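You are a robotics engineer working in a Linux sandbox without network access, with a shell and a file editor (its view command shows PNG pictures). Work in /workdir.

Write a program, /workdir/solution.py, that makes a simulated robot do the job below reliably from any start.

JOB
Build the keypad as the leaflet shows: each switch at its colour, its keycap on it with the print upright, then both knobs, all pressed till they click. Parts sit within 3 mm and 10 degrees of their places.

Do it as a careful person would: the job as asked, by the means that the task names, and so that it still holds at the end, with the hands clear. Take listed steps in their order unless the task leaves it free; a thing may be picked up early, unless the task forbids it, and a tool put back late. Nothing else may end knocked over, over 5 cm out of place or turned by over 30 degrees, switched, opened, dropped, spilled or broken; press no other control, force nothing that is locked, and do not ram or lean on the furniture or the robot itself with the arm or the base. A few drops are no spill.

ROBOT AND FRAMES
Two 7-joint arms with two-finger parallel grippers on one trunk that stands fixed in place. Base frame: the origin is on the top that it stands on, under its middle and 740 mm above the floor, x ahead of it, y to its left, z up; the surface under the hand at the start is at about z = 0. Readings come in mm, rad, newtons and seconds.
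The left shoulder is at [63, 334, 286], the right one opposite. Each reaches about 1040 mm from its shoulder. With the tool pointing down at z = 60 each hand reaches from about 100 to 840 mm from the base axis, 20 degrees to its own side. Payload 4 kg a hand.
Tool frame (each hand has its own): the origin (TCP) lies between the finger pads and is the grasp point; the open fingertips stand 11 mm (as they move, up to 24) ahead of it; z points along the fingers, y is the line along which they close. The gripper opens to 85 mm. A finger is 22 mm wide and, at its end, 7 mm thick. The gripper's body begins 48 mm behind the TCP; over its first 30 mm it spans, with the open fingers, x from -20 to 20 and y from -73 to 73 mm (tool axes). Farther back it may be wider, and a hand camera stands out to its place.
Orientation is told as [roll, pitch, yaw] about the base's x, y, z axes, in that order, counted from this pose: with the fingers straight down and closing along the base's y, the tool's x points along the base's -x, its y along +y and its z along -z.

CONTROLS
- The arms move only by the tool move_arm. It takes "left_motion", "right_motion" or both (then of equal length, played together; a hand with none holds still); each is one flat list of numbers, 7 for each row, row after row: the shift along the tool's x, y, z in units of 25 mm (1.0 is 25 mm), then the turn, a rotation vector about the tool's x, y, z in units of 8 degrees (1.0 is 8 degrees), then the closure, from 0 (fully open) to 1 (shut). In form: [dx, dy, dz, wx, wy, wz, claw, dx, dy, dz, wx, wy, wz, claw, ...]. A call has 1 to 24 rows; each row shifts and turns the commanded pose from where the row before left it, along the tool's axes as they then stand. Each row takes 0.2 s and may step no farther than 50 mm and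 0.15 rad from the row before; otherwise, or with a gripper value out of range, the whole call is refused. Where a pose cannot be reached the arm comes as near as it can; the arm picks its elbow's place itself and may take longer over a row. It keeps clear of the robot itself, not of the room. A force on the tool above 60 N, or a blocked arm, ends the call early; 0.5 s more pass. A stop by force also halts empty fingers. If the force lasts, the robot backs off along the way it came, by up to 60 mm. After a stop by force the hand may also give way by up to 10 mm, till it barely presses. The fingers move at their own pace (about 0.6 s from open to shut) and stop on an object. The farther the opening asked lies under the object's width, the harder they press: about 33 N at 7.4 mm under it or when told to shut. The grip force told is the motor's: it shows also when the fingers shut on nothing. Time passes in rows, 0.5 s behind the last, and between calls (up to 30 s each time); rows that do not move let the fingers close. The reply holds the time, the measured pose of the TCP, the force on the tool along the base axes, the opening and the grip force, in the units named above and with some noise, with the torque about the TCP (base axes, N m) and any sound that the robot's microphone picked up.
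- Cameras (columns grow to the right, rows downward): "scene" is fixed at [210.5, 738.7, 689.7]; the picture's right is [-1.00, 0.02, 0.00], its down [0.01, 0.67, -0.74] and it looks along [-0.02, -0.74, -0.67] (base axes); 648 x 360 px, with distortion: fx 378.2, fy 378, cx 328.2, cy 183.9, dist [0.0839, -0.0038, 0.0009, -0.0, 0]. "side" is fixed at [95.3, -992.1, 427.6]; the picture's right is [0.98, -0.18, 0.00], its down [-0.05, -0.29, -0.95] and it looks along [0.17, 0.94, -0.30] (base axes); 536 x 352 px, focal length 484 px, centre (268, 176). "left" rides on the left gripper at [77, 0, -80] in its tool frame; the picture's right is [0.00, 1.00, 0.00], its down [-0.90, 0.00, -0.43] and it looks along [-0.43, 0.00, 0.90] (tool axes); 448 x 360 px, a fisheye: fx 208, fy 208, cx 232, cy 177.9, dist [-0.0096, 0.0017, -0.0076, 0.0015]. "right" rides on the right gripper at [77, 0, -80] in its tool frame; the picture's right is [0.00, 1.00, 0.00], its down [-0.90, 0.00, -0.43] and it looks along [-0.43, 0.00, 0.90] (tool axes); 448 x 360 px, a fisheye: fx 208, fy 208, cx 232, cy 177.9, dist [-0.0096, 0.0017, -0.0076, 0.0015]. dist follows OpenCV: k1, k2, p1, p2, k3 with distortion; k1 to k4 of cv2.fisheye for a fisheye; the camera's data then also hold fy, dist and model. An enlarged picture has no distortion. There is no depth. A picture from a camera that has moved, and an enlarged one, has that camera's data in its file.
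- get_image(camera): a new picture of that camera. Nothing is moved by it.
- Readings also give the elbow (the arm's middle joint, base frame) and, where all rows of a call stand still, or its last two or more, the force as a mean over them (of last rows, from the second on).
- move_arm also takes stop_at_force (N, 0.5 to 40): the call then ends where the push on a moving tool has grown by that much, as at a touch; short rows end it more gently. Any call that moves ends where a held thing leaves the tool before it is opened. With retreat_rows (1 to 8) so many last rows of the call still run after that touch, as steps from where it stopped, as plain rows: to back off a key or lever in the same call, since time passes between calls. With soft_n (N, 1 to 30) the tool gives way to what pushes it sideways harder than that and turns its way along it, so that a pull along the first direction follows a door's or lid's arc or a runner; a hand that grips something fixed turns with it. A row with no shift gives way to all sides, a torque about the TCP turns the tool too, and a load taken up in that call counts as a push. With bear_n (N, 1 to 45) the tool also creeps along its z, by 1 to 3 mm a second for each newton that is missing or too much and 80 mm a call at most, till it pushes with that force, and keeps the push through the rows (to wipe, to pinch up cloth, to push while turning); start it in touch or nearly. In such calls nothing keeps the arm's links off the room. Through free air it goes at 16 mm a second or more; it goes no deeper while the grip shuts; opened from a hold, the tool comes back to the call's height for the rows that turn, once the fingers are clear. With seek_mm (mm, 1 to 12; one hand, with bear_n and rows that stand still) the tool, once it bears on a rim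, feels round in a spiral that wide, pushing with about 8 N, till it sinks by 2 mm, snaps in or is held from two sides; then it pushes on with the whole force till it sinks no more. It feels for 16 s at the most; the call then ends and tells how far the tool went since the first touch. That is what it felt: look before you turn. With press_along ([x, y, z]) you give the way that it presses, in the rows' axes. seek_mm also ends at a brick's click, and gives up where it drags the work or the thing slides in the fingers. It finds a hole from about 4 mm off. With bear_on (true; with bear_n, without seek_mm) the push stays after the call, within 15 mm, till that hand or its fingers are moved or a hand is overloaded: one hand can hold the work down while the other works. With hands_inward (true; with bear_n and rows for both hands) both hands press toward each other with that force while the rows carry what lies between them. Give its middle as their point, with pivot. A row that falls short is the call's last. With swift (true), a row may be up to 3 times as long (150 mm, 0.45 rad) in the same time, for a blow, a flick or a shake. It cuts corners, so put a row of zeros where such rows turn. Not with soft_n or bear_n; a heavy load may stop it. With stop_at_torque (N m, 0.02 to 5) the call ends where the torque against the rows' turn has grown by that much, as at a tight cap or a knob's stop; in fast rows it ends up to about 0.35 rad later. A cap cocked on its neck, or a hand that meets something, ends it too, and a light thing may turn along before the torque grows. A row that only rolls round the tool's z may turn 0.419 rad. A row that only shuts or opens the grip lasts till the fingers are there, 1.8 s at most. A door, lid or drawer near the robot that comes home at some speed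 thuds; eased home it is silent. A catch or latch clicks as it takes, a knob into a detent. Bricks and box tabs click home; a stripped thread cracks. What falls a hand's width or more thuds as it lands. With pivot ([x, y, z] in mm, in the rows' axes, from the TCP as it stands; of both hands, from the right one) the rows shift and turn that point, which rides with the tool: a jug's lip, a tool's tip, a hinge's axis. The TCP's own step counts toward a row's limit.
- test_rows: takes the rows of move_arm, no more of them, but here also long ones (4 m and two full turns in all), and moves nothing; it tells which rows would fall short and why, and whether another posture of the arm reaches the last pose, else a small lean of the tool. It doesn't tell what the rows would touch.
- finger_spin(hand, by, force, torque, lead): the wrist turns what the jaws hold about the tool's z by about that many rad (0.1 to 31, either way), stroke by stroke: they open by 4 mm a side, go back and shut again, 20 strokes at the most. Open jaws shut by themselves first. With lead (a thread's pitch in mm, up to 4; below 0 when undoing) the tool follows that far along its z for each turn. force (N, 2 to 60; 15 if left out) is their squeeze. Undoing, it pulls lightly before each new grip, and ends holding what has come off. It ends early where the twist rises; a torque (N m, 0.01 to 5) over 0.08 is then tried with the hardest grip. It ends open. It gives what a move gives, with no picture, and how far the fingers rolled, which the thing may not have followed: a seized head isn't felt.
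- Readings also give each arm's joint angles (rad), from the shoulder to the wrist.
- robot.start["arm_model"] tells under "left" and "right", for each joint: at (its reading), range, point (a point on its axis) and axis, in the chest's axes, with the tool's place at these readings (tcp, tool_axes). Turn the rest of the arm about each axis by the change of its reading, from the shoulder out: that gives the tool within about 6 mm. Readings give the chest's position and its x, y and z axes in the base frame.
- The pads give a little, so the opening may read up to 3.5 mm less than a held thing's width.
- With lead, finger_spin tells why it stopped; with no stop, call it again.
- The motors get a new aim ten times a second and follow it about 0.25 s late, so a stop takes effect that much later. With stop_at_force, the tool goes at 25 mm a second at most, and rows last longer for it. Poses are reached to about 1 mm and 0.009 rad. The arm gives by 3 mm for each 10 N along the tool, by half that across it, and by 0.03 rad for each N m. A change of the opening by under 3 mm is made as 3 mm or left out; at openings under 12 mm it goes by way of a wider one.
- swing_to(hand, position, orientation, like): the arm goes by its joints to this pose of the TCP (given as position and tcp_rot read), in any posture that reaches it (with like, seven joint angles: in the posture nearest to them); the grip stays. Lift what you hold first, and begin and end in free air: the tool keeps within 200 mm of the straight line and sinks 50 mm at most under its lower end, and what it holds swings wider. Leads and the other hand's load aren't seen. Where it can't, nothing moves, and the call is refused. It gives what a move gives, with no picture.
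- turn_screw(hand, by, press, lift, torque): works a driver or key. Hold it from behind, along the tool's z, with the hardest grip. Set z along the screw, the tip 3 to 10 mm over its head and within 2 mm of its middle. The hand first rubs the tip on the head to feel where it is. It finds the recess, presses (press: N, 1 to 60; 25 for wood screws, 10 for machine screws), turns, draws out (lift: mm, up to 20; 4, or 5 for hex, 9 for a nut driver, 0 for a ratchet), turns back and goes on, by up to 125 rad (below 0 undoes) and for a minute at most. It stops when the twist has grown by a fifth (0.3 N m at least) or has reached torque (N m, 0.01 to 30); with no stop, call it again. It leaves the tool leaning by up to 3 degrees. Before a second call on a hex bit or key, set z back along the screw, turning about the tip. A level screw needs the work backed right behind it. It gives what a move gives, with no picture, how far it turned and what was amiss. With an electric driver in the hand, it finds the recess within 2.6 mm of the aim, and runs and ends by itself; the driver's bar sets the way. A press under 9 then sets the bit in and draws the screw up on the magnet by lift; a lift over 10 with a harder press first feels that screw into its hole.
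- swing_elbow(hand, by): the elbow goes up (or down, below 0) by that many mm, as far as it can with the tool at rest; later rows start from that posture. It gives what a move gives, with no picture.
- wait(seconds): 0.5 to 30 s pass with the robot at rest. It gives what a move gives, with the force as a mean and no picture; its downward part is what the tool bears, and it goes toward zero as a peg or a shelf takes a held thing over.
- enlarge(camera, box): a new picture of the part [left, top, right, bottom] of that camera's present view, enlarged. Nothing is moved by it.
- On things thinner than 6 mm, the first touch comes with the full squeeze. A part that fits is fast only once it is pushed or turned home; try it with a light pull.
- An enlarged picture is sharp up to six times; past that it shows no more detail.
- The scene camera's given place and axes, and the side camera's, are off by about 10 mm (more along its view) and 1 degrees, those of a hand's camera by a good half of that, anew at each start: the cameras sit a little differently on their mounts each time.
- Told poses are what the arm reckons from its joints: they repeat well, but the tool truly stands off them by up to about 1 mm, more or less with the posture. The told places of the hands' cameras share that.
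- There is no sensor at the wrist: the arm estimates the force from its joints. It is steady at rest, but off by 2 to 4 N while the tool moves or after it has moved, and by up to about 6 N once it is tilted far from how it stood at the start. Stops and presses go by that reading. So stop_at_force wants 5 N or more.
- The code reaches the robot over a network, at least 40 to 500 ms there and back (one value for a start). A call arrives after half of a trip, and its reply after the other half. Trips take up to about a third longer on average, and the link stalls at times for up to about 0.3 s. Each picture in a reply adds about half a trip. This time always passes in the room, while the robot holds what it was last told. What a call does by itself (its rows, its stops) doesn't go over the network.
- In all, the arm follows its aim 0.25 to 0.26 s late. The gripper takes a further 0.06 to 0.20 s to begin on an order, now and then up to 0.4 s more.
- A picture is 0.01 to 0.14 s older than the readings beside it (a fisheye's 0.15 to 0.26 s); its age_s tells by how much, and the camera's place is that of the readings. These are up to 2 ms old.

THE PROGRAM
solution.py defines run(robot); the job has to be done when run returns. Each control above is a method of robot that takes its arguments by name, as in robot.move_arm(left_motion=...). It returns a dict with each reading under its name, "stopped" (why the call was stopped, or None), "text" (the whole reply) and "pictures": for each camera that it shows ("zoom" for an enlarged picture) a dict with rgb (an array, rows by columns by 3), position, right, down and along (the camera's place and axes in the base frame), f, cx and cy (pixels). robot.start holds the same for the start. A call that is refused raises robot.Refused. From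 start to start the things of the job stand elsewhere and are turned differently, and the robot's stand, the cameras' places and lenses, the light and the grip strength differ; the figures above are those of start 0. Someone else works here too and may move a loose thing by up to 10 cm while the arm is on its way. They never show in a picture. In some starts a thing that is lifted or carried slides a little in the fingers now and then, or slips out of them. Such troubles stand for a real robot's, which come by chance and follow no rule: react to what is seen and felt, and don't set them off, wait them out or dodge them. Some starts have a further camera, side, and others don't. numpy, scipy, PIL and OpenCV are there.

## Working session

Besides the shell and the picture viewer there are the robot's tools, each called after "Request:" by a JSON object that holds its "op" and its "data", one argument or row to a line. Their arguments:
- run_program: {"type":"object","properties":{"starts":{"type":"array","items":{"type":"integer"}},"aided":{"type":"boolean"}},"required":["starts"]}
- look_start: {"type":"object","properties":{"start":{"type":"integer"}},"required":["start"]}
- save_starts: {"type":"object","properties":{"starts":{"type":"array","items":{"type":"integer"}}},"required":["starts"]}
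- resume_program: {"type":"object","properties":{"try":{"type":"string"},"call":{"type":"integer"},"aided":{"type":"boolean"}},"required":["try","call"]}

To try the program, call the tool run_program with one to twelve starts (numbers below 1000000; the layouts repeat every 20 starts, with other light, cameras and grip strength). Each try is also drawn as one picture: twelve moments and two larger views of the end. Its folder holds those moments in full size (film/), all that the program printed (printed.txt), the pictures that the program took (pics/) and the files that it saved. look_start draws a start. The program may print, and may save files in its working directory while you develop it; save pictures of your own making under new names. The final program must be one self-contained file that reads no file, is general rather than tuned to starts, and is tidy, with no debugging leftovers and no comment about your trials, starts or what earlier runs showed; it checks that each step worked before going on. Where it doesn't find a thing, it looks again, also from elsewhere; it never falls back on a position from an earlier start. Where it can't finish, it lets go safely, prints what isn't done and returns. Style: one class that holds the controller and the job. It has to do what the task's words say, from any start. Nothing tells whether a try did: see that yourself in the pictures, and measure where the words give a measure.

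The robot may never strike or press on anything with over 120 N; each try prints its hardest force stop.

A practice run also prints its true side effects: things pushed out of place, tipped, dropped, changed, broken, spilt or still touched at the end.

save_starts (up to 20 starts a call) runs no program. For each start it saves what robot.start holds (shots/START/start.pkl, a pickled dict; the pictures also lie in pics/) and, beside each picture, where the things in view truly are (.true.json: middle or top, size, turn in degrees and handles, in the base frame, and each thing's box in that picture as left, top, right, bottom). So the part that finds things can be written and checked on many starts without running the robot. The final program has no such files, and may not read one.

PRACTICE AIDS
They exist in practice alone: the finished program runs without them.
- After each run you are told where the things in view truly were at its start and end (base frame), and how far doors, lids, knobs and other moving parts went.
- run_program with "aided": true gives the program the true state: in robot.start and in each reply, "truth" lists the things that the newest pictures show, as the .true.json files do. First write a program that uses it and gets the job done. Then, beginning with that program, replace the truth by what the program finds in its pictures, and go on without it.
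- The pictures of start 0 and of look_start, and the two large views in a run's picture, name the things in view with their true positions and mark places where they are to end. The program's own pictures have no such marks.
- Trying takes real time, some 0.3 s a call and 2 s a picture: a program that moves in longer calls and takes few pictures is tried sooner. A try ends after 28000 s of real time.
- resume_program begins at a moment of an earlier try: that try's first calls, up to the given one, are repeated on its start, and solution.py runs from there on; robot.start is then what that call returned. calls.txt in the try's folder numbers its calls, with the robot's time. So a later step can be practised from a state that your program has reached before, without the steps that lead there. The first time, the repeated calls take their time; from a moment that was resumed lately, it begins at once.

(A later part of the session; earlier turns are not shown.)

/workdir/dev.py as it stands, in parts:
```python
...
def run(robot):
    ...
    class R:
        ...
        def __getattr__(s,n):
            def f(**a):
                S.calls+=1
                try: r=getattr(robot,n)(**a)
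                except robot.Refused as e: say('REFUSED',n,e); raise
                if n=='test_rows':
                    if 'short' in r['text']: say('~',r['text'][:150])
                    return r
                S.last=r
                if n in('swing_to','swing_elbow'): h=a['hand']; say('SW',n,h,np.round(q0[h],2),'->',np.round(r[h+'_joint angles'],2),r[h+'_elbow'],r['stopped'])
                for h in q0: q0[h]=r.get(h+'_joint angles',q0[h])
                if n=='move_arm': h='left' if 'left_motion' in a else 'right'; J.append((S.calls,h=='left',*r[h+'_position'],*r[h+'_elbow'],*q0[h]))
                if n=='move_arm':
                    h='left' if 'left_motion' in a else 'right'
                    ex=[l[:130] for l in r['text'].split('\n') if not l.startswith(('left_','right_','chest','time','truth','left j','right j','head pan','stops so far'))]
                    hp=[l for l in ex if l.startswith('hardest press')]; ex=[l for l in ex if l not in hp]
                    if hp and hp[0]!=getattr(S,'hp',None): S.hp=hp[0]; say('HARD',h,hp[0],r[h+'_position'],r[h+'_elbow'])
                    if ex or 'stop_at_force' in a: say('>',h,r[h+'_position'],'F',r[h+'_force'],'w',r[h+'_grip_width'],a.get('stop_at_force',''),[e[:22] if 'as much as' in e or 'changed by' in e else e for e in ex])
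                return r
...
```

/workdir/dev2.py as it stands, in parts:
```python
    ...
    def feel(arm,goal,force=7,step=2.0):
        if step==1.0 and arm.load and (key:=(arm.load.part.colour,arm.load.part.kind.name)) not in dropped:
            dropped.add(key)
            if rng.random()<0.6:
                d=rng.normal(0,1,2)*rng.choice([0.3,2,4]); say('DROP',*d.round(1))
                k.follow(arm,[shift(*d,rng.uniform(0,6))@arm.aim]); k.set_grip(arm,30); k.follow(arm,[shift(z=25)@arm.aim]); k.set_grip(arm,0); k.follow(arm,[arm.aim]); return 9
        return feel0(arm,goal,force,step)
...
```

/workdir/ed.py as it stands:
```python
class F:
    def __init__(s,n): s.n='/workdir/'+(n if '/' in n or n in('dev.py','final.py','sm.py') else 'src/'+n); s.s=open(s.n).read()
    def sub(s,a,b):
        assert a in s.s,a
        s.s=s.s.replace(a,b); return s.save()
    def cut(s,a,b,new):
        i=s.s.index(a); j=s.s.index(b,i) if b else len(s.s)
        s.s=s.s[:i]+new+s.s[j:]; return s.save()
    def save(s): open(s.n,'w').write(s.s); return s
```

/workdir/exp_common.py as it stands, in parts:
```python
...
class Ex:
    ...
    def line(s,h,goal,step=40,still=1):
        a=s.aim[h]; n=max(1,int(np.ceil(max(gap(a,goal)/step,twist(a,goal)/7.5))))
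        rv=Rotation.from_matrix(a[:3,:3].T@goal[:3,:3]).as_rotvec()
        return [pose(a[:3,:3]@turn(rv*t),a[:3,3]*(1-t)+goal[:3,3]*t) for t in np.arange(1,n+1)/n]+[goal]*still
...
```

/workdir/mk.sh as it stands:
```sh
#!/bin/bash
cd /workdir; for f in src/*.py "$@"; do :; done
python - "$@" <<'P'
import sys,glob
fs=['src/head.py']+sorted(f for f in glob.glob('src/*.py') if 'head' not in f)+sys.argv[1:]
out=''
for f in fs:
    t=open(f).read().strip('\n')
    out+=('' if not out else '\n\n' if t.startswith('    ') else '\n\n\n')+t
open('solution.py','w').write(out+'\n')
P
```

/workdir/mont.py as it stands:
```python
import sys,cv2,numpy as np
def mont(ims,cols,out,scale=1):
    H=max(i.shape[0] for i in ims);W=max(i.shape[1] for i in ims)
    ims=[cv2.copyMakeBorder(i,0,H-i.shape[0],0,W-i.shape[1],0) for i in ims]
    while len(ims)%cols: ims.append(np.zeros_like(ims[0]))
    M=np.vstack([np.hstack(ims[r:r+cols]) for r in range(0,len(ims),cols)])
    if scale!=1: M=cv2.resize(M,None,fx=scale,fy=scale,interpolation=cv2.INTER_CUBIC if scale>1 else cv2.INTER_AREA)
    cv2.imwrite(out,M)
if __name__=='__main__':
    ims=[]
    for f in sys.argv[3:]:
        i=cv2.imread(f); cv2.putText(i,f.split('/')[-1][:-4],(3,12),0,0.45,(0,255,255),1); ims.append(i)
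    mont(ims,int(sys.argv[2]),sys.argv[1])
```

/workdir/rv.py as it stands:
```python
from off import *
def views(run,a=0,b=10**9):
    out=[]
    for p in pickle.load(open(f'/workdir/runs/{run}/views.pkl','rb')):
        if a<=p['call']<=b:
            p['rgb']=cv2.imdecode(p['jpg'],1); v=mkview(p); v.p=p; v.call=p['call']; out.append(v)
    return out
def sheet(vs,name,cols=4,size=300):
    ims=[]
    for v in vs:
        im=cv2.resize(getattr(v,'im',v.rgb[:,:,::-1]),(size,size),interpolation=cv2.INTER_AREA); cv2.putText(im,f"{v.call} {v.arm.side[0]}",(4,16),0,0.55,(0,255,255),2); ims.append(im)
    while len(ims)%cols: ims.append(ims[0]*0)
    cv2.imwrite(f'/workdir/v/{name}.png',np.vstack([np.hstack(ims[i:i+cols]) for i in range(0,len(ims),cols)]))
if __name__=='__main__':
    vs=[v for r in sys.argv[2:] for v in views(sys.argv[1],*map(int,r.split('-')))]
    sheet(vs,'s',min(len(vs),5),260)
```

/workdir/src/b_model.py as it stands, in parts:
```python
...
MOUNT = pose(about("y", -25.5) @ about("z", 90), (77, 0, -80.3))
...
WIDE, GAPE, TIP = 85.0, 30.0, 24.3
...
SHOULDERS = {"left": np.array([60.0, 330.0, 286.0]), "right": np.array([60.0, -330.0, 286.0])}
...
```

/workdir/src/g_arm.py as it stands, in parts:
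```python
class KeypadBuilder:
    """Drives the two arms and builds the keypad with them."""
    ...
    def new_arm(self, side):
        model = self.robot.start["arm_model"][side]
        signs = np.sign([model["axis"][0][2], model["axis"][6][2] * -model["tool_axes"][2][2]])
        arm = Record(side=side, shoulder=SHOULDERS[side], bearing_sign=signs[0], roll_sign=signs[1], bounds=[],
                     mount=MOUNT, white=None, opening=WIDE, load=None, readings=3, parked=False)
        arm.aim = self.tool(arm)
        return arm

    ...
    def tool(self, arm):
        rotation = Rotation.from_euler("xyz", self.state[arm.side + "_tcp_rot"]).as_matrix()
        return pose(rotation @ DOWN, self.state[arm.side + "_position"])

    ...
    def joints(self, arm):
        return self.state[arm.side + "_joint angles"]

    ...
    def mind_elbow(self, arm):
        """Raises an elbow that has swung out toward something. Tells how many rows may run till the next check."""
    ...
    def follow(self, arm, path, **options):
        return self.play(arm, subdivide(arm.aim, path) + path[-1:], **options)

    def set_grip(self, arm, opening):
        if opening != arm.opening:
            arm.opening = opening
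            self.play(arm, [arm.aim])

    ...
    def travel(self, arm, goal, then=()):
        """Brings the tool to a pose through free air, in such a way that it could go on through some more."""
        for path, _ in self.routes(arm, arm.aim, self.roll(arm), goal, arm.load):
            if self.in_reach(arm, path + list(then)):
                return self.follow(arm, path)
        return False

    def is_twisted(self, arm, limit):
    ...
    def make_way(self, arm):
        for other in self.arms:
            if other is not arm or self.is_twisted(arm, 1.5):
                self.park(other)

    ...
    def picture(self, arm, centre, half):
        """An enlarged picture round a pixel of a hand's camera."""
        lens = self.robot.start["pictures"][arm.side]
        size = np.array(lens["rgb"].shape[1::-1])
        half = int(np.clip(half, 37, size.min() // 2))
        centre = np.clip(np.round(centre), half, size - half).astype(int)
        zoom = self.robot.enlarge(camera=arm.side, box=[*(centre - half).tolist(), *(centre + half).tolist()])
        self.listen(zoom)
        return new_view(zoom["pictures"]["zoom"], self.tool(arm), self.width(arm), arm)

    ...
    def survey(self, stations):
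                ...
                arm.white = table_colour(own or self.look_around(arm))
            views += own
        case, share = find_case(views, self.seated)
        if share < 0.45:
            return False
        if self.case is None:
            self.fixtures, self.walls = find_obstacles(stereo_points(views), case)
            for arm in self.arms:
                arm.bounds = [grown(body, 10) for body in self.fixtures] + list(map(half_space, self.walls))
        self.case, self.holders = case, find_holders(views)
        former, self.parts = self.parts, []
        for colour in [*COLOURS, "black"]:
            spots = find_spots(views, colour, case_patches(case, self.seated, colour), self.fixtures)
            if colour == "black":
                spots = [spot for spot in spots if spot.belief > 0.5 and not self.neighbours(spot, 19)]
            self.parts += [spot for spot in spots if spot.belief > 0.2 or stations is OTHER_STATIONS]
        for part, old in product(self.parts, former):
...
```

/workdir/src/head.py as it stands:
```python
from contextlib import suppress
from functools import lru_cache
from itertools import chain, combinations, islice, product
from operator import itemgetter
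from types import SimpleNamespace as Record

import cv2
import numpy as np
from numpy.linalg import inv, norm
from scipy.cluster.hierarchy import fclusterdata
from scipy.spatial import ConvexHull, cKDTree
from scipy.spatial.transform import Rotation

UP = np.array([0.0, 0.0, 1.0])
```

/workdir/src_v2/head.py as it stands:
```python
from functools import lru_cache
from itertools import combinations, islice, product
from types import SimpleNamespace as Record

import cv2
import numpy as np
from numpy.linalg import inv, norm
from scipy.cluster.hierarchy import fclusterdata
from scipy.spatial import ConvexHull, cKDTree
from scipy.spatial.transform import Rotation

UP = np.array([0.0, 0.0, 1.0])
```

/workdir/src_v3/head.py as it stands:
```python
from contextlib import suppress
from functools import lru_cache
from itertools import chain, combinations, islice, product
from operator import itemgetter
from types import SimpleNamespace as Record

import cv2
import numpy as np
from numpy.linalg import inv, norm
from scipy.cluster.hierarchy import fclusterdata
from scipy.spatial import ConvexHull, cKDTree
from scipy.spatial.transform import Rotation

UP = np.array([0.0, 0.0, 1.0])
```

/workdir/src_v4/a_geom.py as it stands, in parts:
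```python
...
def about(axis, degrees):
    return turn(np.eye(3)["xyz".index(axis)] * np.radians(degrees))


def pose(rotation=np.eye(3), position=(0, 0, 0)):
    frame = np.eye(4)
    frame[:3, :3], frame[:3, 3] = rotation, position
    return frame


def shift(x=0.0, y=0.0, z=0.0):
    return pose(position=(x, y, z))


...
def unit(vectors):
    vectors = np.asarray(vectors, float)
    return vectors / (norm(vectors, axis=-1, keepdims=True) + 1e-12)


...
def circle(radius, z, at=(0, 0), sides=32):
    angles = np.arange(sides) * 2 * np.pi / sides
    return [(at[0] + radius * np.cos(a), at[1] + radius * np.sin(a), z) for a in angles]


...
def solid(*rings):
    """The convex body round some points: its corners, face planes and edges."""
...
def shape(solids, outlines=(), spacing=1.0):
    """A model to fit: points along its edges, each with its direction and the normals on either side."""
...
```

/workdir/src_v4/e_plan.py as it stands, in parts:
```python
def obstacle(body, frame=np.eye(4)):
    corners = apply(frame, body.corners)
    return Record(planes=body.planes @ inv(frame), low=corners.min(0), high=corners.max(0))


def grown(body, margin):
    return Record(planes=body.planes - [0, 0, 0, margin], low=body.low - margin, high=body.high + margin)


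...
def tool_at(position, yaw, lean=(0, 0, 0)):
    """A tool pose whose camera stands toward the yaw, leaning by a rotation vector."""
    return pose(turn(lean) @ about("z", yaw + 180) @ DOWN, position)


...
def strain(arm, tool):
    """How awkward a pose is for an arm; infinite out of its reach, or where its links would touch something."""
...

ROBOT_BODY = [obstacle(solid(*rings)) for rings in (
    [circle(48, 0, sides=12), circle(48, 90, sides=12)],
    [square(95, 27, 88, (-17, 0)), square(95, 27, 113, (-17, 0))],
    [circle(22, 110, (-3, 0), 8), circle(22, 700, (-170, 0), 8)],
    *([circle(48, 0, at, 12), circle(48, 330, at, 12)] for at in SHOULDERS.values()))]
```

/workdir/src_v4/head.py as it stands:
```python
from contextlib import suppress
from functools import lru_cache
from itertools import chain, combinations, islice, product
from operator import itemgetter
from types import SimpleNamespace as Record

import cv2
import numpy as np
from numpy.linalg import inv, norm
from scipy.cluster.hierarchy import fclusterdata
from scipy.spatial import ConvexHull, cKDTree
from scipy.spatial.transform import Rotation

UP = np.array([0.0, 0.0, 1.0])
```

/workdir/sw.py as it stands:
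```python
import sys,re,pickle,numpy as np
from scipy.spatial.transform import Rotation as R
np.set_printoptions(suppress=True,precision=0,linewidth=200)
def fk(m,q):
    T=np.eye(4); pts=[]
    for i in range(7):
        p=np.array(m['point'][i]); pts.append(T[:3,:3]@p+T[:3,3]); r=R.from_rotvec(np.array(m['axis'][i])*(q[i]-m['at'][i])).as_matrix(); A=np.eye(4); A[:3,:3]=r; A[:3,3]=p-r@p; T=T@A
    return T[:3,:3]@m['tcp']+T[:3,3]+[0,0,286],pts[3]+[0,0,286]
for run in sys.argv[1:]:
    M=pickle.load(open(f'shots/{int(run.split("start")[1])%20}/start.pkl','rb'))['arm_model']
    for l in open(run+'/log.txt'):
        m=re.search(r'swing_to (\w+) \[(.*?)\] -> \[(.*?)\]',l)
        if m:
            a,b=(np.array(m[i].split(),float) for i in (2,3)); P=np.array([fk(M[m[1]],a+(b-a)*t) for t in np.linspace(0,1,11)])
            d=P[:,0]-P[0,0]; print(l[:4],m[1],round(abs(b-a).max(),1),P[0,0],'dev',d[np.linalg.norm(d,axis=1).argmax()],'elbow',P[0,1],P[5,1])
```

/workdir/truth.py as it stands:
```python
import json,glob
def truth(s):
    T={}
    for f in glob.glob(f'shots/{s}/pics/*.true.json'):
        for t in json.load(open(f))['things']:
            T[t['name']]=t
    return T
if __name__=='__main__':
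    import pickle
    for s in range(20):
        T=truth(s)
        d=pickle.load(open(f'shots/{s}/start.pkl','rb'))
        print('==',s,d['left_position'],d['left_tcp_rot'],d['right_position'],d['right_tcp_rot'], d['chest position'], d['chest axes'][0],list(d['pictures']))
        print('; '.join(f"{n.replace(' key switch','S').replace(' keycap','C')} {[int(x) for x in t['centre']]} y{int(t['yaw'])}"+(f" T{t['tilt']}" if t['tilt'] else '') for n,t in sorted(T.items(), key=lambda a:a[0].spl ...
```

```bash
cd /workdir && ls runs/019_start34 runs/019_start34/film | head -40; python - <<'P'
import cv2,glob
fs=sorted(glob.glob('/workdir/runs/019_start34/film/*'))
for f in fs[:16]: print(f[-30:],cv2.imread(f).shape if f.endswith('png') or f.endswith('jpg') else '')
P
sed -n 222,226p runs/019_start34/calls.txt | cut -c1-120
```

```text
runs/019_start34:
calls.txt
film
film.png
joints.npy
log.txt
pics
printed.txt
solution.py
views.pkl

runs/019_start34/film:
00_0s.png
01_35s.png
02_70s.png
03_123s.png
04_175s.png
05_246s.png
06_341s.png
07_473s.png
08_632s.png
09_779s.png
10_910s.png
11_1026s.png
uns/019_start34/film/00_0s.png (400, 640, 3)
ns/019_start34/film/01_35s.png (400, 640, 3)
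ns/019_start34/film/02_70s.png (400, 640, 3)
s/019_start34/film/03_123s.png (400, 640, 3)
s/019_start34/film/04_175s.png (400, 640, 3)
s/019_start34/film/05_246s.png (400, 640, 3)
s/019_start34/film/06_341s.png (400, 640, 3)
s/019_start34/film/07_473s.png (400, 640, 3)
s/019_start34/film/08_632s.png (400, 640, 3)
s/019_start34/film/09_779s.png (400, 640, 3)
s/019_start34/film/10_910s.png (400, 640, 3)
/019_start34/film/11_1026s.png (400, 640, 3)
222 180.8 s enlarge
223 182.3 s move_arm
224 184.7 s move_arm
225 185.6 s move_arm
226 185.7 s enlarge
```

View /workdir/runs/019_start34/film.png

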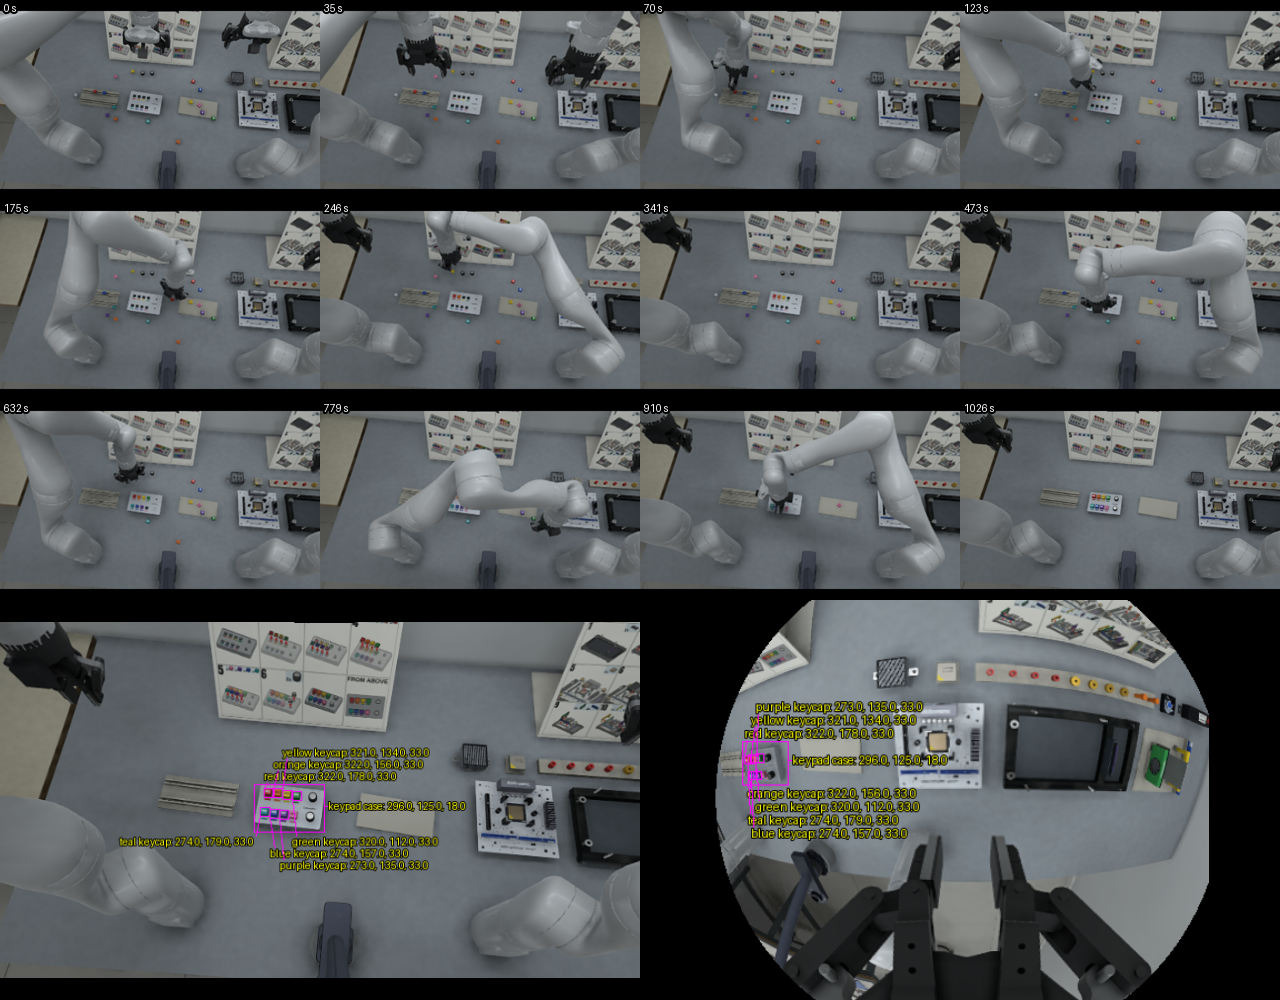

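```bash
cd /workdir && cat > a8.py <<'P'
from off import *
import glob,json
ims=[]
for n in range(20):
    st=pickle.load(open(f'shots/{n}/start.pkl','rb'))
    for cam in ('scene','side'):
        p=st['pictures'].get(cam)
        if p is None: continue
        R=np.array([p['right'],p['down'],p['along']]); pr=lambda X:(lambda l:(l[:,:2]/l[:,2:]*p['f']+[p['cx'],p['cy']],l[:,2]))((np.array(X,float)-p['position'])@R.T)
        px,d=pr([(-3,0,110),(-129,0,555),(-17,16,555),(127,0,275)]); h,w=p['rgb'].shape[:2]
        ok=(d>0).all() and ((px[1:3]>0)&(px[1:3]<[w,h])).all()
        print(n,cam,np.round(p['position']),ok,[k for k in st if 'head' in k]) if ok or cam=='scene' and n in(14,2,5) else 0
        if ok:
            im=p['rgb'][:,:,::-1].copy()
            for a,b,c in ((0,1,(0,255,255)),(2,3,(0,0,255))): cv2.line(im,tuple(px[a].astype(int).tolist()),tuple(px[b].astype(int).tolist()),c,1)
            cv2.putText(im,f'{n} {cam}',(4,16),0,0.6,(0,255,255),2); ims.append(cv2.resize(im,(520,340)))
ims=ims[:4]
while len(ims)%2: ims.append(ims[0]*0)
cv2.imwrite('v/s.png',np.vstack([np.hstack(ims[i:i+2]) for i in range(0,len(ims),2)]))
P
python a8.py
```

```text
2 scene [ -54. -351.  799.] True []
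5 scene [1006. -503.  687.] False []
10 scene [ -59. -458.  894.] True []
12 scene [-187. -445.  828.] True []
14 scene [265. 996. 318.] False []
```

View /workdir/v/s.png

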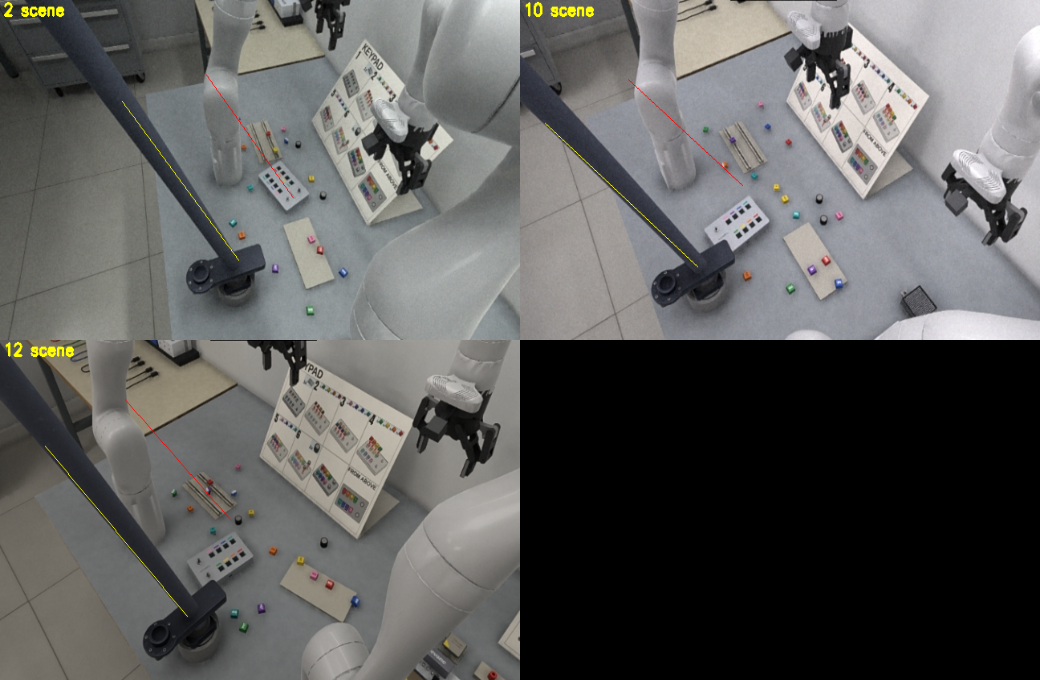

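```bash
cd /workdir && cat > em.py <<'P'
import numpy as np,sys,os
a=np.array([0,0,110.]); d=np.array([-160,0,590.]); d/=np.linalg.norm(d)
for r in sys.argv[1:]:
    if not os.path.exists(r+'/joints.npy'): continue
    J=np.load(r+'/joints.npy'); E=J[:,5:8]; D=np.linalg.norm(np.cross(E-a,d),axis=1); i=D.argmin()
    print(r[5:],'min',round(D[i]),E[i].round(),'call',int(J[i,0]),'n<130',(D<130).sum(),'n<170',(D<170).sum(),'of',len(D),'| minz',E[:,2].min().round())
P
python em.py runs/01[6-9]_start*
```

```text
016_start20 min 150 [  7. -63. 607.] call 275 n<130 0 n<170 2 of 415 | minz 440.0
016_start21 min 97 [-10.  18. 513.] call 366 n<130 18 n<170 28 of 524 | minz 425.0
016_start22 min 135 [ 30.  28. 505.] call 411 n<130 0 n<170 9 of 587 | minz 384.0
016_start25 min 90 [-18.  72. 384.] call 340 n<130 14 n<170 22 of 570 | minz 225.0
017_start23 min 101 [-23. -27. 566.] call 260 n<130 4 n<170 12 of 487 | minz 394.0
017_start26 min 106 [  2.  40. 478.] call 865 n<130 8 n<170 13 of 514 | minz 265.0
017_start27 min 201 [ 59. -68. 615.] call 563 n<130 0 n<170 0 of 460 | minz 369.0
017_start28 min 245 [108. -68. 612.] call 1097 n<130 0 n<170 0 of 622 | minz 366.0
018_start24 min 98 [-11. -12. 521.] call 798 n<130 11 n<170 20 of 556 | minz 281.0
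018_start29 min 225 [ 97. -45. 594.] call 879 n<130 0 n<170 0 of 486 | minz 383.0
018_start30 min 114 [  1.  -1. 541.] call 176 n<130 7 n<170 7 of 453 | minz 392.0
018_start31 min 265 [177.  33. 463.] call 268 n<130 0 n<170 0 of 414 | minz 401.0
018_start33 min 104 [ -2.  22. 507.] call 865 n<130 7 n<170 7 of 455 | minz 287.0
018_start34 min 238 [118. -32. 577.] call 1285 n<130 0 n<170 0 of 451 | minz 412.0
018_start35 min 92 [-13. -57. 435.] call 3663 n<130 14 n<170 14 of 1583 | minz 336.0
018_start36 min 192 [ 82.   4. 541.] call 768 n<130 0 n<170 0 of 545 | minz 336.0
019_start34 min 96 [-32.  34. 571.] call 221 n<130 5 n<170 6 of 499 | minz 361.0
019_start35 min 97 [ -7.  53. 447.] call 512 n<130 6 n<170 16 of 592 | minz 282.0
```

```bash
cd /workdir && python - <<'P'
import pickle,re
for n in range(20):
    st=pickle.load(open(f'shots/{n}/start.pkl','rb'))
    print(n,[l for l in st['text'].split('\n') if 'head' in l][:1],st['pictures']['scene']['position'] if 'head' in st['text'] else '',end='; ')
P
python - <<'P'
from ed import F
F('e_plan.py').sub("""ROBOT_BODY = [obstacle(solid(*rings)) for rings in (""","""MAST = obstacle(solid(circle(24, 110, sides=8), circle(24, 900, (-212, 0), 8)))
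ROBOT_BODY = [MAST] + [obstacle(solid(*rings)) for rings in (""").sub("""    [circle(22, 110, (-3, 0), 8), circle(22, 700, (-170, 0), 8)],
""","")
g=F('g_arm.py')
g.sub("""        arm = Record(side=side, shoulder=SHOULDERS[side], bearing_sign=signs[0], roll_sign=signs[1], bounds=[],
                     mount=MOUNT, white=None, opening=WIDE, load=None, readings=3, parked=False)""","""        arm = Record(side=side, shoulder=SHOULDERS[side], bearing_sign=signs[0], roll_sign=signs[1], mount=MOUNT,
                     bounds=[grown(MAST, 40)], white=None, opening=WIDE, load=None, readings=3, parked=False)""")
g.sub("arm.bounds = [grown(body, 10)","arm.bounds += [grown(body, 10)")
P
grep -n "bounds" pl*.py sw.py | cut -c1-160
```

```text
0 [] ; 1 [] ; 2 [] ; 3 [] ; 4 [] ; 5 [] ; 6 [] ; 7 [] ; 8 [] ; 9 [] ; 10 [] ; 11 [] ; 12 [] ; 13 [] ; 14 [] ; 15 [] ; 16 [] ; 17 [] ; 18 [] ; 19 [] ; pl.py:19:    for a in k.arms: a.bounds=k.fixtures+[half_space(w) for w in k.walls]; a.aim=station(a.shoulder,210,0); a.opening=GAPE
```

```bash
cd /workdir && sed -i 's/a.bounds=k.fixtures+/a.bounds=[grown(MAST,40)]+k.fixtures+/' pl.py && cat > exp5.py <<'P'
def run(robot):
    a=np.array([0,0,110.]); d=unit([-160,0,590.]); S=Record(D=[],n=0,sw=0,lean=[])
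    class R:
        Refused=robot.Refused; start=robot.start
        def __getattr__(s,n):
            def f(**kw):
                r=getattr(robot,n)(**kw)
                if n!='test_rows':
                    S.n+=1; S.sw+=n=='swing_elbow'; S.D.append(min(norm(np.cross(r[h+'_elbow']-a,d)) for h in SHOULDERS)); S.lean+=[l for l in r['text'].split('\n') if 'leant' in l]
                    S.head=[l for l in r['text'].split('\n') if 'head' in l]
                return r
            return f
    k=KeypadBuilder(R())
    for arm in k.arms: k.follow(arm,[shift(z=max(370-arm.aim[2,3],0))@arm.aim])
    for arm in k.arms:
        k.make_way(arm); k.set_grip(arm,GAPE); s=np.sign(arm.shoulder[1])
        for x,y,yaw,lean in ((313,0,0,37),(300,-60,-20,37),(330,60,20,45),(280,-120,-40,37),(380,0,0,55)):
            S.D=[]; S.n=S.sw=0
            first=tool_at((x+28,s*y,75),180+s*yaw)@pose(about('y',30)); tool=tool_at((x,s*y,60),s*yaw)@pose(about('y',lean))
            if tool[0,2]<0: tool=tool_at((x,s*y,60),s*yaw)@pose(about('y',-lean))
            before=tool@shift(z=-22); glance=before@shift(-40,-50*s,-45)
            ok=[k.travel(arm,first),k.travel(arm,glance,[before,tool]),k.travel(arm,before,[tool])]
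            if ok[2]: k.feel(arm,tool)
            print(arm.side[0],x,y,lean,'strain %.1f'%strain(arm,tool),np.int8(ok),'min',round(min(S.D or [0])),'end',round((S.D or [0])[-1]),'calls',S.n,'sw',S.sw,S.lean); S.lean=[]
    print(S.head)
P
./mk.sh exp5.py && python -c "import solution"
```

```text
(no output)
```

Request:
{"op": "run_program", "data": {
  "starts": [34]
}}

```text
start 34: the program ran to its end; ended at 254 s after 151 calls; force stops 0; side effects: none; picture: runs/020_start34/film.png
truly, at the start (base frame, mm): keypad case middle [298.0, 125.0, 18.0], turned -94.0 degrees; red key switch middle [334.0, 363.0, 18.0], turned -93.0 degrees; red keycap middle [435.0, -95.0, 5.0], turned 161.0 degrees; orange key switch middle [212.0, 249.0, 9.0], turned 131.0 degrees; orange keycap middle [134.0, -40.0, 5.0], turned -19.0 degrees; yellow key switch middle [462.0, 204.0, 9.0], turned 171.0 degrees; yellow keycap middle [324.0, -87.0, 11.0], turned -176.0 degrees; green key switch middle [314.0, 453.0, 8.0], turned -100.0 degrees; green keycap middle [254.0, -192.0, 11.0], turned 16.0 degrees; teal key switch middle [267.0, 264.0, 13.0], turned 81.0 degrees; teal keycap middle [215.0, 103.0, 5.0], turned -111.0 degrees; blue key switch middle [332.0, 319.0, 18.0], turned -93.0 degrees; blue keycap middle [393.0, -130.0, 5.0], turned -8.0 degrees; purple key switch middle [228.0, 290.0, 9.0], turned 19.0 degrees; purple keycap middle [277.0, -142.0, 11.0], turned -7.0 degrees; pink key switch middle [425.0, 283.0, 9.0], turned -152.0 degrees
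truly, at the end (base frame, mm): keypad case middle [298.0, 125.0, 18.0], turned -94.0 degrees; red key switch middle [334.0, 363.0, 18.0], turned -93.0 degrees; red keycap middle [435.0, -95.0, 5.0], turned 161.0 degrees; orange key switch middle [212.0, 249.0, 9.0], turned 131.0 degrees; orange keycap middle [134.0, -40.0, 5.0], turned -19.0 degrees; yellow key switch middle [462.0, 204.0, 9.0], turned 171.0 degrees; yellow keycap middle [324.0, -87.0, 11.0], turned -176.0 degrees; green key switch middle [314.0, 453.0, 8.0], turned -100.0 degrees; green keycap middle [254.0, -192.0, 11.0], turned 16.0 degrees; teal key switch middle [267.0, 264.0, 13.0], turned 81.0 degrees; teal keycap middle [215.0, 103.0, 5.0], turned -111.0 degrees; blue key switch middle [332.0, 319.0, 18.0], turned -93.0 degrees; blue keycap middle [393.0, -130.0, 5.0], turned -8.0 degrees; purple key switch middle [228.0, 290.0, 9.0], turned 19.0 degrees; purple keycap middle [277.0, -142.0, 11.0], turned -7.0 degrees; pink key switch middle [425.0, 283.0, 9.0], turned -152.0 degrees
l 313 0 37 strain 1.4 [1 1 1] min 123 end 147 calls 8 sw 1 []
l 300 -60 37 strain 1.4 [1 1 1] min 117 end 142 calls 14 sw 2 []
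l 330 60 45 strain 2.3 [0 1 1] min 223 end 378 calls 8 sw 1 []
l 280 -120 37 strain 1.5 [1 1 1] min 378 end 378 calls 8 sw 0 []
l 380 0 55 strain 3.2 [0 1 1] min 370 end 378 calls 6 sw 0 []
r 313 0 37 strain 1.4 [1 1 1] min 117 end 117 calls 10 sw 1 []
r 300 -60 37 strain 1.4 [1 1 1] min 124 end 160 calls 13 sw 2 []
r 330 60 45 strain 2.3 [1 1 1] min 88 end 178 calls 15 sw 2 []
r 280 -120 37 strain 1.5 [1 1 1] min 121 end 187 calls 13 sw 1 []
r 380 0 55 strain 3.2 [1 0 1] min 238 end 376 calls 8 sw 0 []
[]
```

```bash
cd /workdir && python - <<'P'
from ed import F
g=F('g_arm.py')
g.sub("""                return self.follow(arm, path)
        return False
""","""                arrived = self.follow(arm, path)
                self.mind_elbow(arm)
                return arrived
        return False
""")
P
./mk.sh dev2.py && python -c "import solution"; grep -n "self.state = \|self.state\[\"" src/*.py | cut -c1-150
```

```text
src/g_arm.py:6:        self.state = robot.start
src/g_arm.py:53:            self.state = self.robot.swing_elbow(hand=arm.side, by=70)
src/g_arm.py:63:            self.state = self.robot.move_arm(**{arm.side + "_motion": rows}, **options)
src/g_arm.py:66:            if self.state["stopped"] or "short" in self.state["text"]:
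src/g_arm.py:157:                self.state = self.robot.swing_to(hand=arm.side, position=list(self.state[arm.side + "_position"]),
src/h_job.py:269:                if not self.state["stopped"]:
```

Request:
{"op": "run_program", "data": {
  "starts": [37,38]
}}

```text
start 37: the program ran to its end; ended at 3122 s after 2889 calls; force stops 0; side effects: none; picture: runs/021_start37/film.png
truly, at the start (base frame, mm): keypad case middle [270.0, 108.0, 18.0], turned -76.0 degrees; red key switch middle [372.0, 319.0, 18.0], turned -94.0 degrees; red keycap middle [384.0, -127.0, 8.0], turned -88.0 degrees; orange key switch middle [123.0, 288.0, 9.0], turned -37.0 degrees; orange keycap middle [134.0, -4.0, 5.0], turned -130.0 degrees; yellow key switch middle [367.0, 232.0, 18.0], turned -94.0 degrees; yellow keycap middle [355.0, -41.0, 11.0], turned -82.0 degrees; green key switch middle [274.0, 379.0, 9.0], turned -8.0 degrees; green keycap middle [255.0, -144.0, 5.0], turned 29.0 degrees; teal key switch middle [162.0, 231.0, 9.0], turned -104.0 degrees; teal keycap middle [161.0, 59.0, 5.0], turned 54.0 degrees; blue key switch middle [370.0, 275.0, 18.0], turned -94.0 degrees; blue keycap middle [360.0, -173.0, 11.0], turned -84.0 degrees; purple key switch middle [290.0, 367.0, 8.0], turned -114.0 degrees; purple keycap middle [314.0, -130.0, 11.0], turned 0.0 degrees; pink key switch middle [437.0, 413.0, 9.0], turned -3.0 degrees
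truly, at the end (base frame, mm): keypad case middle [269.0, 105.0, 18.0], turned -75.0 degrees; red key switch middle [279.0, 164.0, 23.0], turned -75.0 degrees; red keycap middle [279.0, 164.0, 33.0], turned -75.0 degrees; orange key switch middle [284.0, 143.0, 23.0], turned -75.0 degrees; orange keycap middle [284.0, 143.0, 33.0], turned -77.0 degrees; yellow key switch middle [290.0, 121.0, 23.0], turned -75.0 degrees; yellow keycap middle [290.0, 121.0, 33.0], turned -75.0 degrees; green key switch middle [296.0, 100.0, 23.0], turned 105.0 degrees; green keycap middle [296.0, 100.0, 33.0], turned -75.0 degrees; teal key switch middle [232.0, 151.0, 23.0], turned -75.0 degrees; teal keycap middle [232.0, 151.0, 33.0], turned -75.0 degrees; blue key switch middle [238.0, 130.0, 23.0], turned -75.0 degrees; blue keycap middle [238.0, 130.0, 33.0], turned -74.0 degrees; purple key switch middle [244.0, 109.0, 23.0], turned -75.0 degrees; purple keycap middle [215.0, 76.0, 5.0], turned -166.0 degrees; pink key switch middle [250.0, 88.0, 23.0], turned 15.0 degrees
undone ['purple-keycap'] calls 2889 real 2603
cpu 218

start 38: the program ran to its end; ended at 1500 s after 1362 calls; force stops 1, the hardest at 60 N; side effects: none; picture: runs/021_start38/film.png
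truly, at the start (base frame, mm): keypad case middle [196.0, -22.0, 18.0], turned -178.0 degrees; red key switch middle [419.0, 256.0, 18.0], turned -85.0 degrees; red keycap middle [337.0, -202.0, 11.0], turned -87.0 degrees; orange key switch middle [246.0, 146.0, 9.0], turned -110.0 degrees; orange keycap middle [323.0, -30.0, 5.0], turned 171.0 degrees; yellow key switch middle [427.0, 168.0, 18.0], turned -85.0 degrees; yellow keycap middle [369.0, 16.0, 5.0], turned -83.0 degrees; green key switch middle [112.0, 217.0, 9.0], turned 1.0 degrees; green keycap middle [220.0, -180.0, 5.0], turned 113.0 degrees; teal key switch middle [182.0, 93.0, 9.0], turned 2.0 degrees; teal keycap middle [319.0, -114.0, 11.0], turned -29.0 degrees; blue key switch middle [423.0, 212.0, 18.0], turned -85.0 degrees; blue keycap middle [275.0, -310.0, 5.0], turned 8.0 degrees; purple key switch middle [283.0, 176.0, 9.0], turned 30.0 degrees; purple keycap middle [268.0, -246.0, 9.0], turned -73.0 degrees; pink key switch middle [415.0, 300.0, 18.0], turned -85.0 degrees
truly, at the end (base frame, mm): keypad case middle [196.0, -22.0, 18.0], turned -178.0 degrees; red key switch middle [251.0, -45.0, 23.0], turned -88.0 degrees; red keycap middle [251.0, -45.0, 33.0], turned -178.0 degrees; orange key switch middle [229.0, -46.0, 23.0], turned -88.0 degrees; orange keycap middle [229.0, -46.0, 33.0], turned -178.0 degrees; yellow key switch middle [207.0, -47.0, 23.0], turned -88.0 degrees; yellow keycap middle [207.0, -47.0, 33.0], turned -178.0 degrees; green key switch middle [185.0, -47.0, 23.0], turned 92.0 degrees; green keycap middle [185.0, -47.0, 33.0], turned -178.0 degrees; teal key switch middle [249.0, 3.0, 23.0], turned 2.0 degrees; teal keycap middle [249.0, 3.0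, 33.0], turned -178.0 degrees; blue key switch middle [227.0, 2.0, 23.0], turned -88.0 degrees; blue keycap middle [227.0, 2.0, 33.0], turned -178.0 degrees; purple key switch middle [205.0, 1.0, 23.0], turned 2.0 degrees; purple keycap middle [205.0, 1.0, 33.0], turned -178.0 degrees; pink key switch middle [183.0, 1.0, 23.0], turned 92.0 degrees
undone [] calls 1362 real 1355
cpu 95
```

```bash
cd /workdir && python sm.py runs/021_start* | cut -c1-330; python em.py runs/021_start*; grep -B9 -A3 "HARD" runs/021_start38/log.txt | cut -c1-220 | head -40
```

```text
== runs/021_start37 short 13 undone ['purple-keycap'] calls 2889 real 2603
cpu 218
   plain: Rd1.0 Ld1.5 Rd0.3 Rd1.4
   110 red-switch  i i L DROP 0.1 -0.1 tips! *25
   162 orange-switch  i R30 P i R d0.9 *25
   266 green-switch  i i L15 T! I! S! i S! i L60 P i L36 DROP -0.5 0.5 tips! *25
   591 teal-switch  i R DROP -0.2 2.4 tips! *25
   637 blue-switch  i R DROP 0.6 -0.3 tips! *25
   678 purple-switch  i R15 P i R37 d0.9 *25
   749 pink-switch  i i L DROP -0.4 0.4 tips! *25
   804 red-keycap  i L15 P i L DROP 6.6 -0.5 ISIN! ISIN! SEC! I! S! i L30 P i L15 P i L d0.5 *25
   1059 orange-keycap  i L P i L DROP -0.2 0.4 tips! *25
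   1135 yellow-keycap  i i L DROP 1.3 -2.5 ISIN! ISIN! SEC! I! S! i R30 P i R15 P i R d1.0 *25
   1406 teal-keycap  i R DROP 5.4 8.7 SEC! i R15 P i R30 P i R d0.9 *25
   1587 purple-keycap  i R DROP -3.7 0.1 ISIN! ISIN! SEC! I! S! i S! FAIL!
   1853 purple-keycap  S! S! FAIL!
   2055 pink-keycap  i R {stopped in row 5 (right hand): SLIP} SEC! I! S! i R P i R15 P i R DROP 0.8 -5.3 ISIN! ISIN! SEC! I! S! i i R30 P S! i R15 P REFUSED swing_to it found no way there; nothing moved i REFUSED swing_to it found no way there; nothing moved R d0.8 *25
   2602 purple-keycap  S! REFUSED swing_to it found no way there; nothing moved REFUSED swing_to it found no way there; nothing moved S! FAIL!
   2853 black-knob  i R d0.6 *25 {heard: pop} *
== runs/021_start38 short 0 undone [] calls 1362 real 1355
cpu 95
   plain: Rd1.3 Rd1.1 Rd1.0 Ld0.0 Ld0.9 Ld0.5 Ld0.7 Ld1.0
   108 red-switch  i i i L DROP 0.1 -0.2 tips! *25
   171 orange-switch  i R DROP -8.7 -1.7 ISIN! ISIN! SEC! i R d0.9 *25
   248 yellow-switch  i i R DROP 0.4 -0.1 tips! *25
   410 purple-switch  i R DROP 3.5 -1.5 tips! *25
   452 pink-switch  i L DROP 0.6 -4.1 tips! i L15 P i L30 P i L37 d0.3 *25
   658 yellow-keycap  i L DROP 0.9 -0.5 tips! *25
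   810 purple-keycap  i L15 P i L DROP -1.1 3.9 ISIN! ISIN! SEC! I! S! i R P i R d0.5 *25
   1035 pink-keycap  i R DROP 0.9 -4.8 {N (the readings are from after the stop)} ISIN! ISIN! SEC! I! S! i i C! R15 P i R15 P i R d0.5 *25
   1275 black-knob  i R DROP -0.0 0.2 tips! *40
   1317 black-knob  i R d1.0 tips! *40
021_start37 min 95 [-19.  -6. 543.] call 2570 n<130 3 n<170 5 of 1080 | minz 235.0
021_start38 min 132 [ 17.   7. 552.] call 823 n<130 0 n<170 7 of 660 | minz 201.0
```

```bash
cd /workdir && grep -B3 -A6 "readings are from" runs/021_start38/log.txt | cut -c1-230; echo; awk '$1>=1618 && $1<=1760' runs/021_start37/log.txt | grep -v SW | cut -c1-170 | head -30; python rv.py 021_start37 1622-1640
```

```text
1062    . fit_case ([ 195.4  -21.6    0.1   -0.4    0.2 -178.1] 0.80)
1063    = seen_in_hand right -> ([  -0.4   -0.1   26.4    0.  -179.2    0.1] 0.76)
1064    DROP 0.9 -4.8
1066    > right [184.1, -3.9, 64.4] F [1.7, -0.8, 0.7] w 29.6  ['stopped in row 1 (right hand): the force on the tool passed its limit at 60 N (the readings are from after the stop); the commande']
1072   = is_in right pink-keycap -> False
1073   = is_in right pink-keycap -> False
1073   = secure right pink-keycap -> False
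1080   . identify (switch [182.6   0.8  13.8  -0.   -0.    2.2] 0.89)
1080   = inspect pink@[183.  -4.  32.] -> False
1080   survey ((210 -15) (80 -15) (80 30) (190 30))

1618    . fit_case ([268.8 105.4   0.   -0.3  -0.2 -74.6] 0.75)
1619    = seen_in_hand right -> ([  -0.2   -0.1   27.     0.1 -178.7    0.7] 0.82)
1620    DROP -3.7 0.1
1628   = is_in right purple-keycap -> False
1629   = is_in right purple-keycap -> False
1629   = secure right purple-keycap -> False
1636   . identify (switch [244.  109.1  14.1  -0.    0.   15. ] 0.82)
1636   = inspect purple@[240. 109.  32.] -> False
1636   survey ((210 -15) (80 -15) (80 30) (190 30))
1724    . fit_case ([269.2 105.6   0.2  -0.1   0.2 -74.8] 0.72)
1724   = survey -> True
1731   . identify (switch [214.1  76.3   1.2  -0.    0.   14.6] 0.74)
1731   = inspect purple@[214.  76.  10.] switch T0 -> True
1731   survey ((440 -10) (290 -25) (140 -30) (40 5))
```

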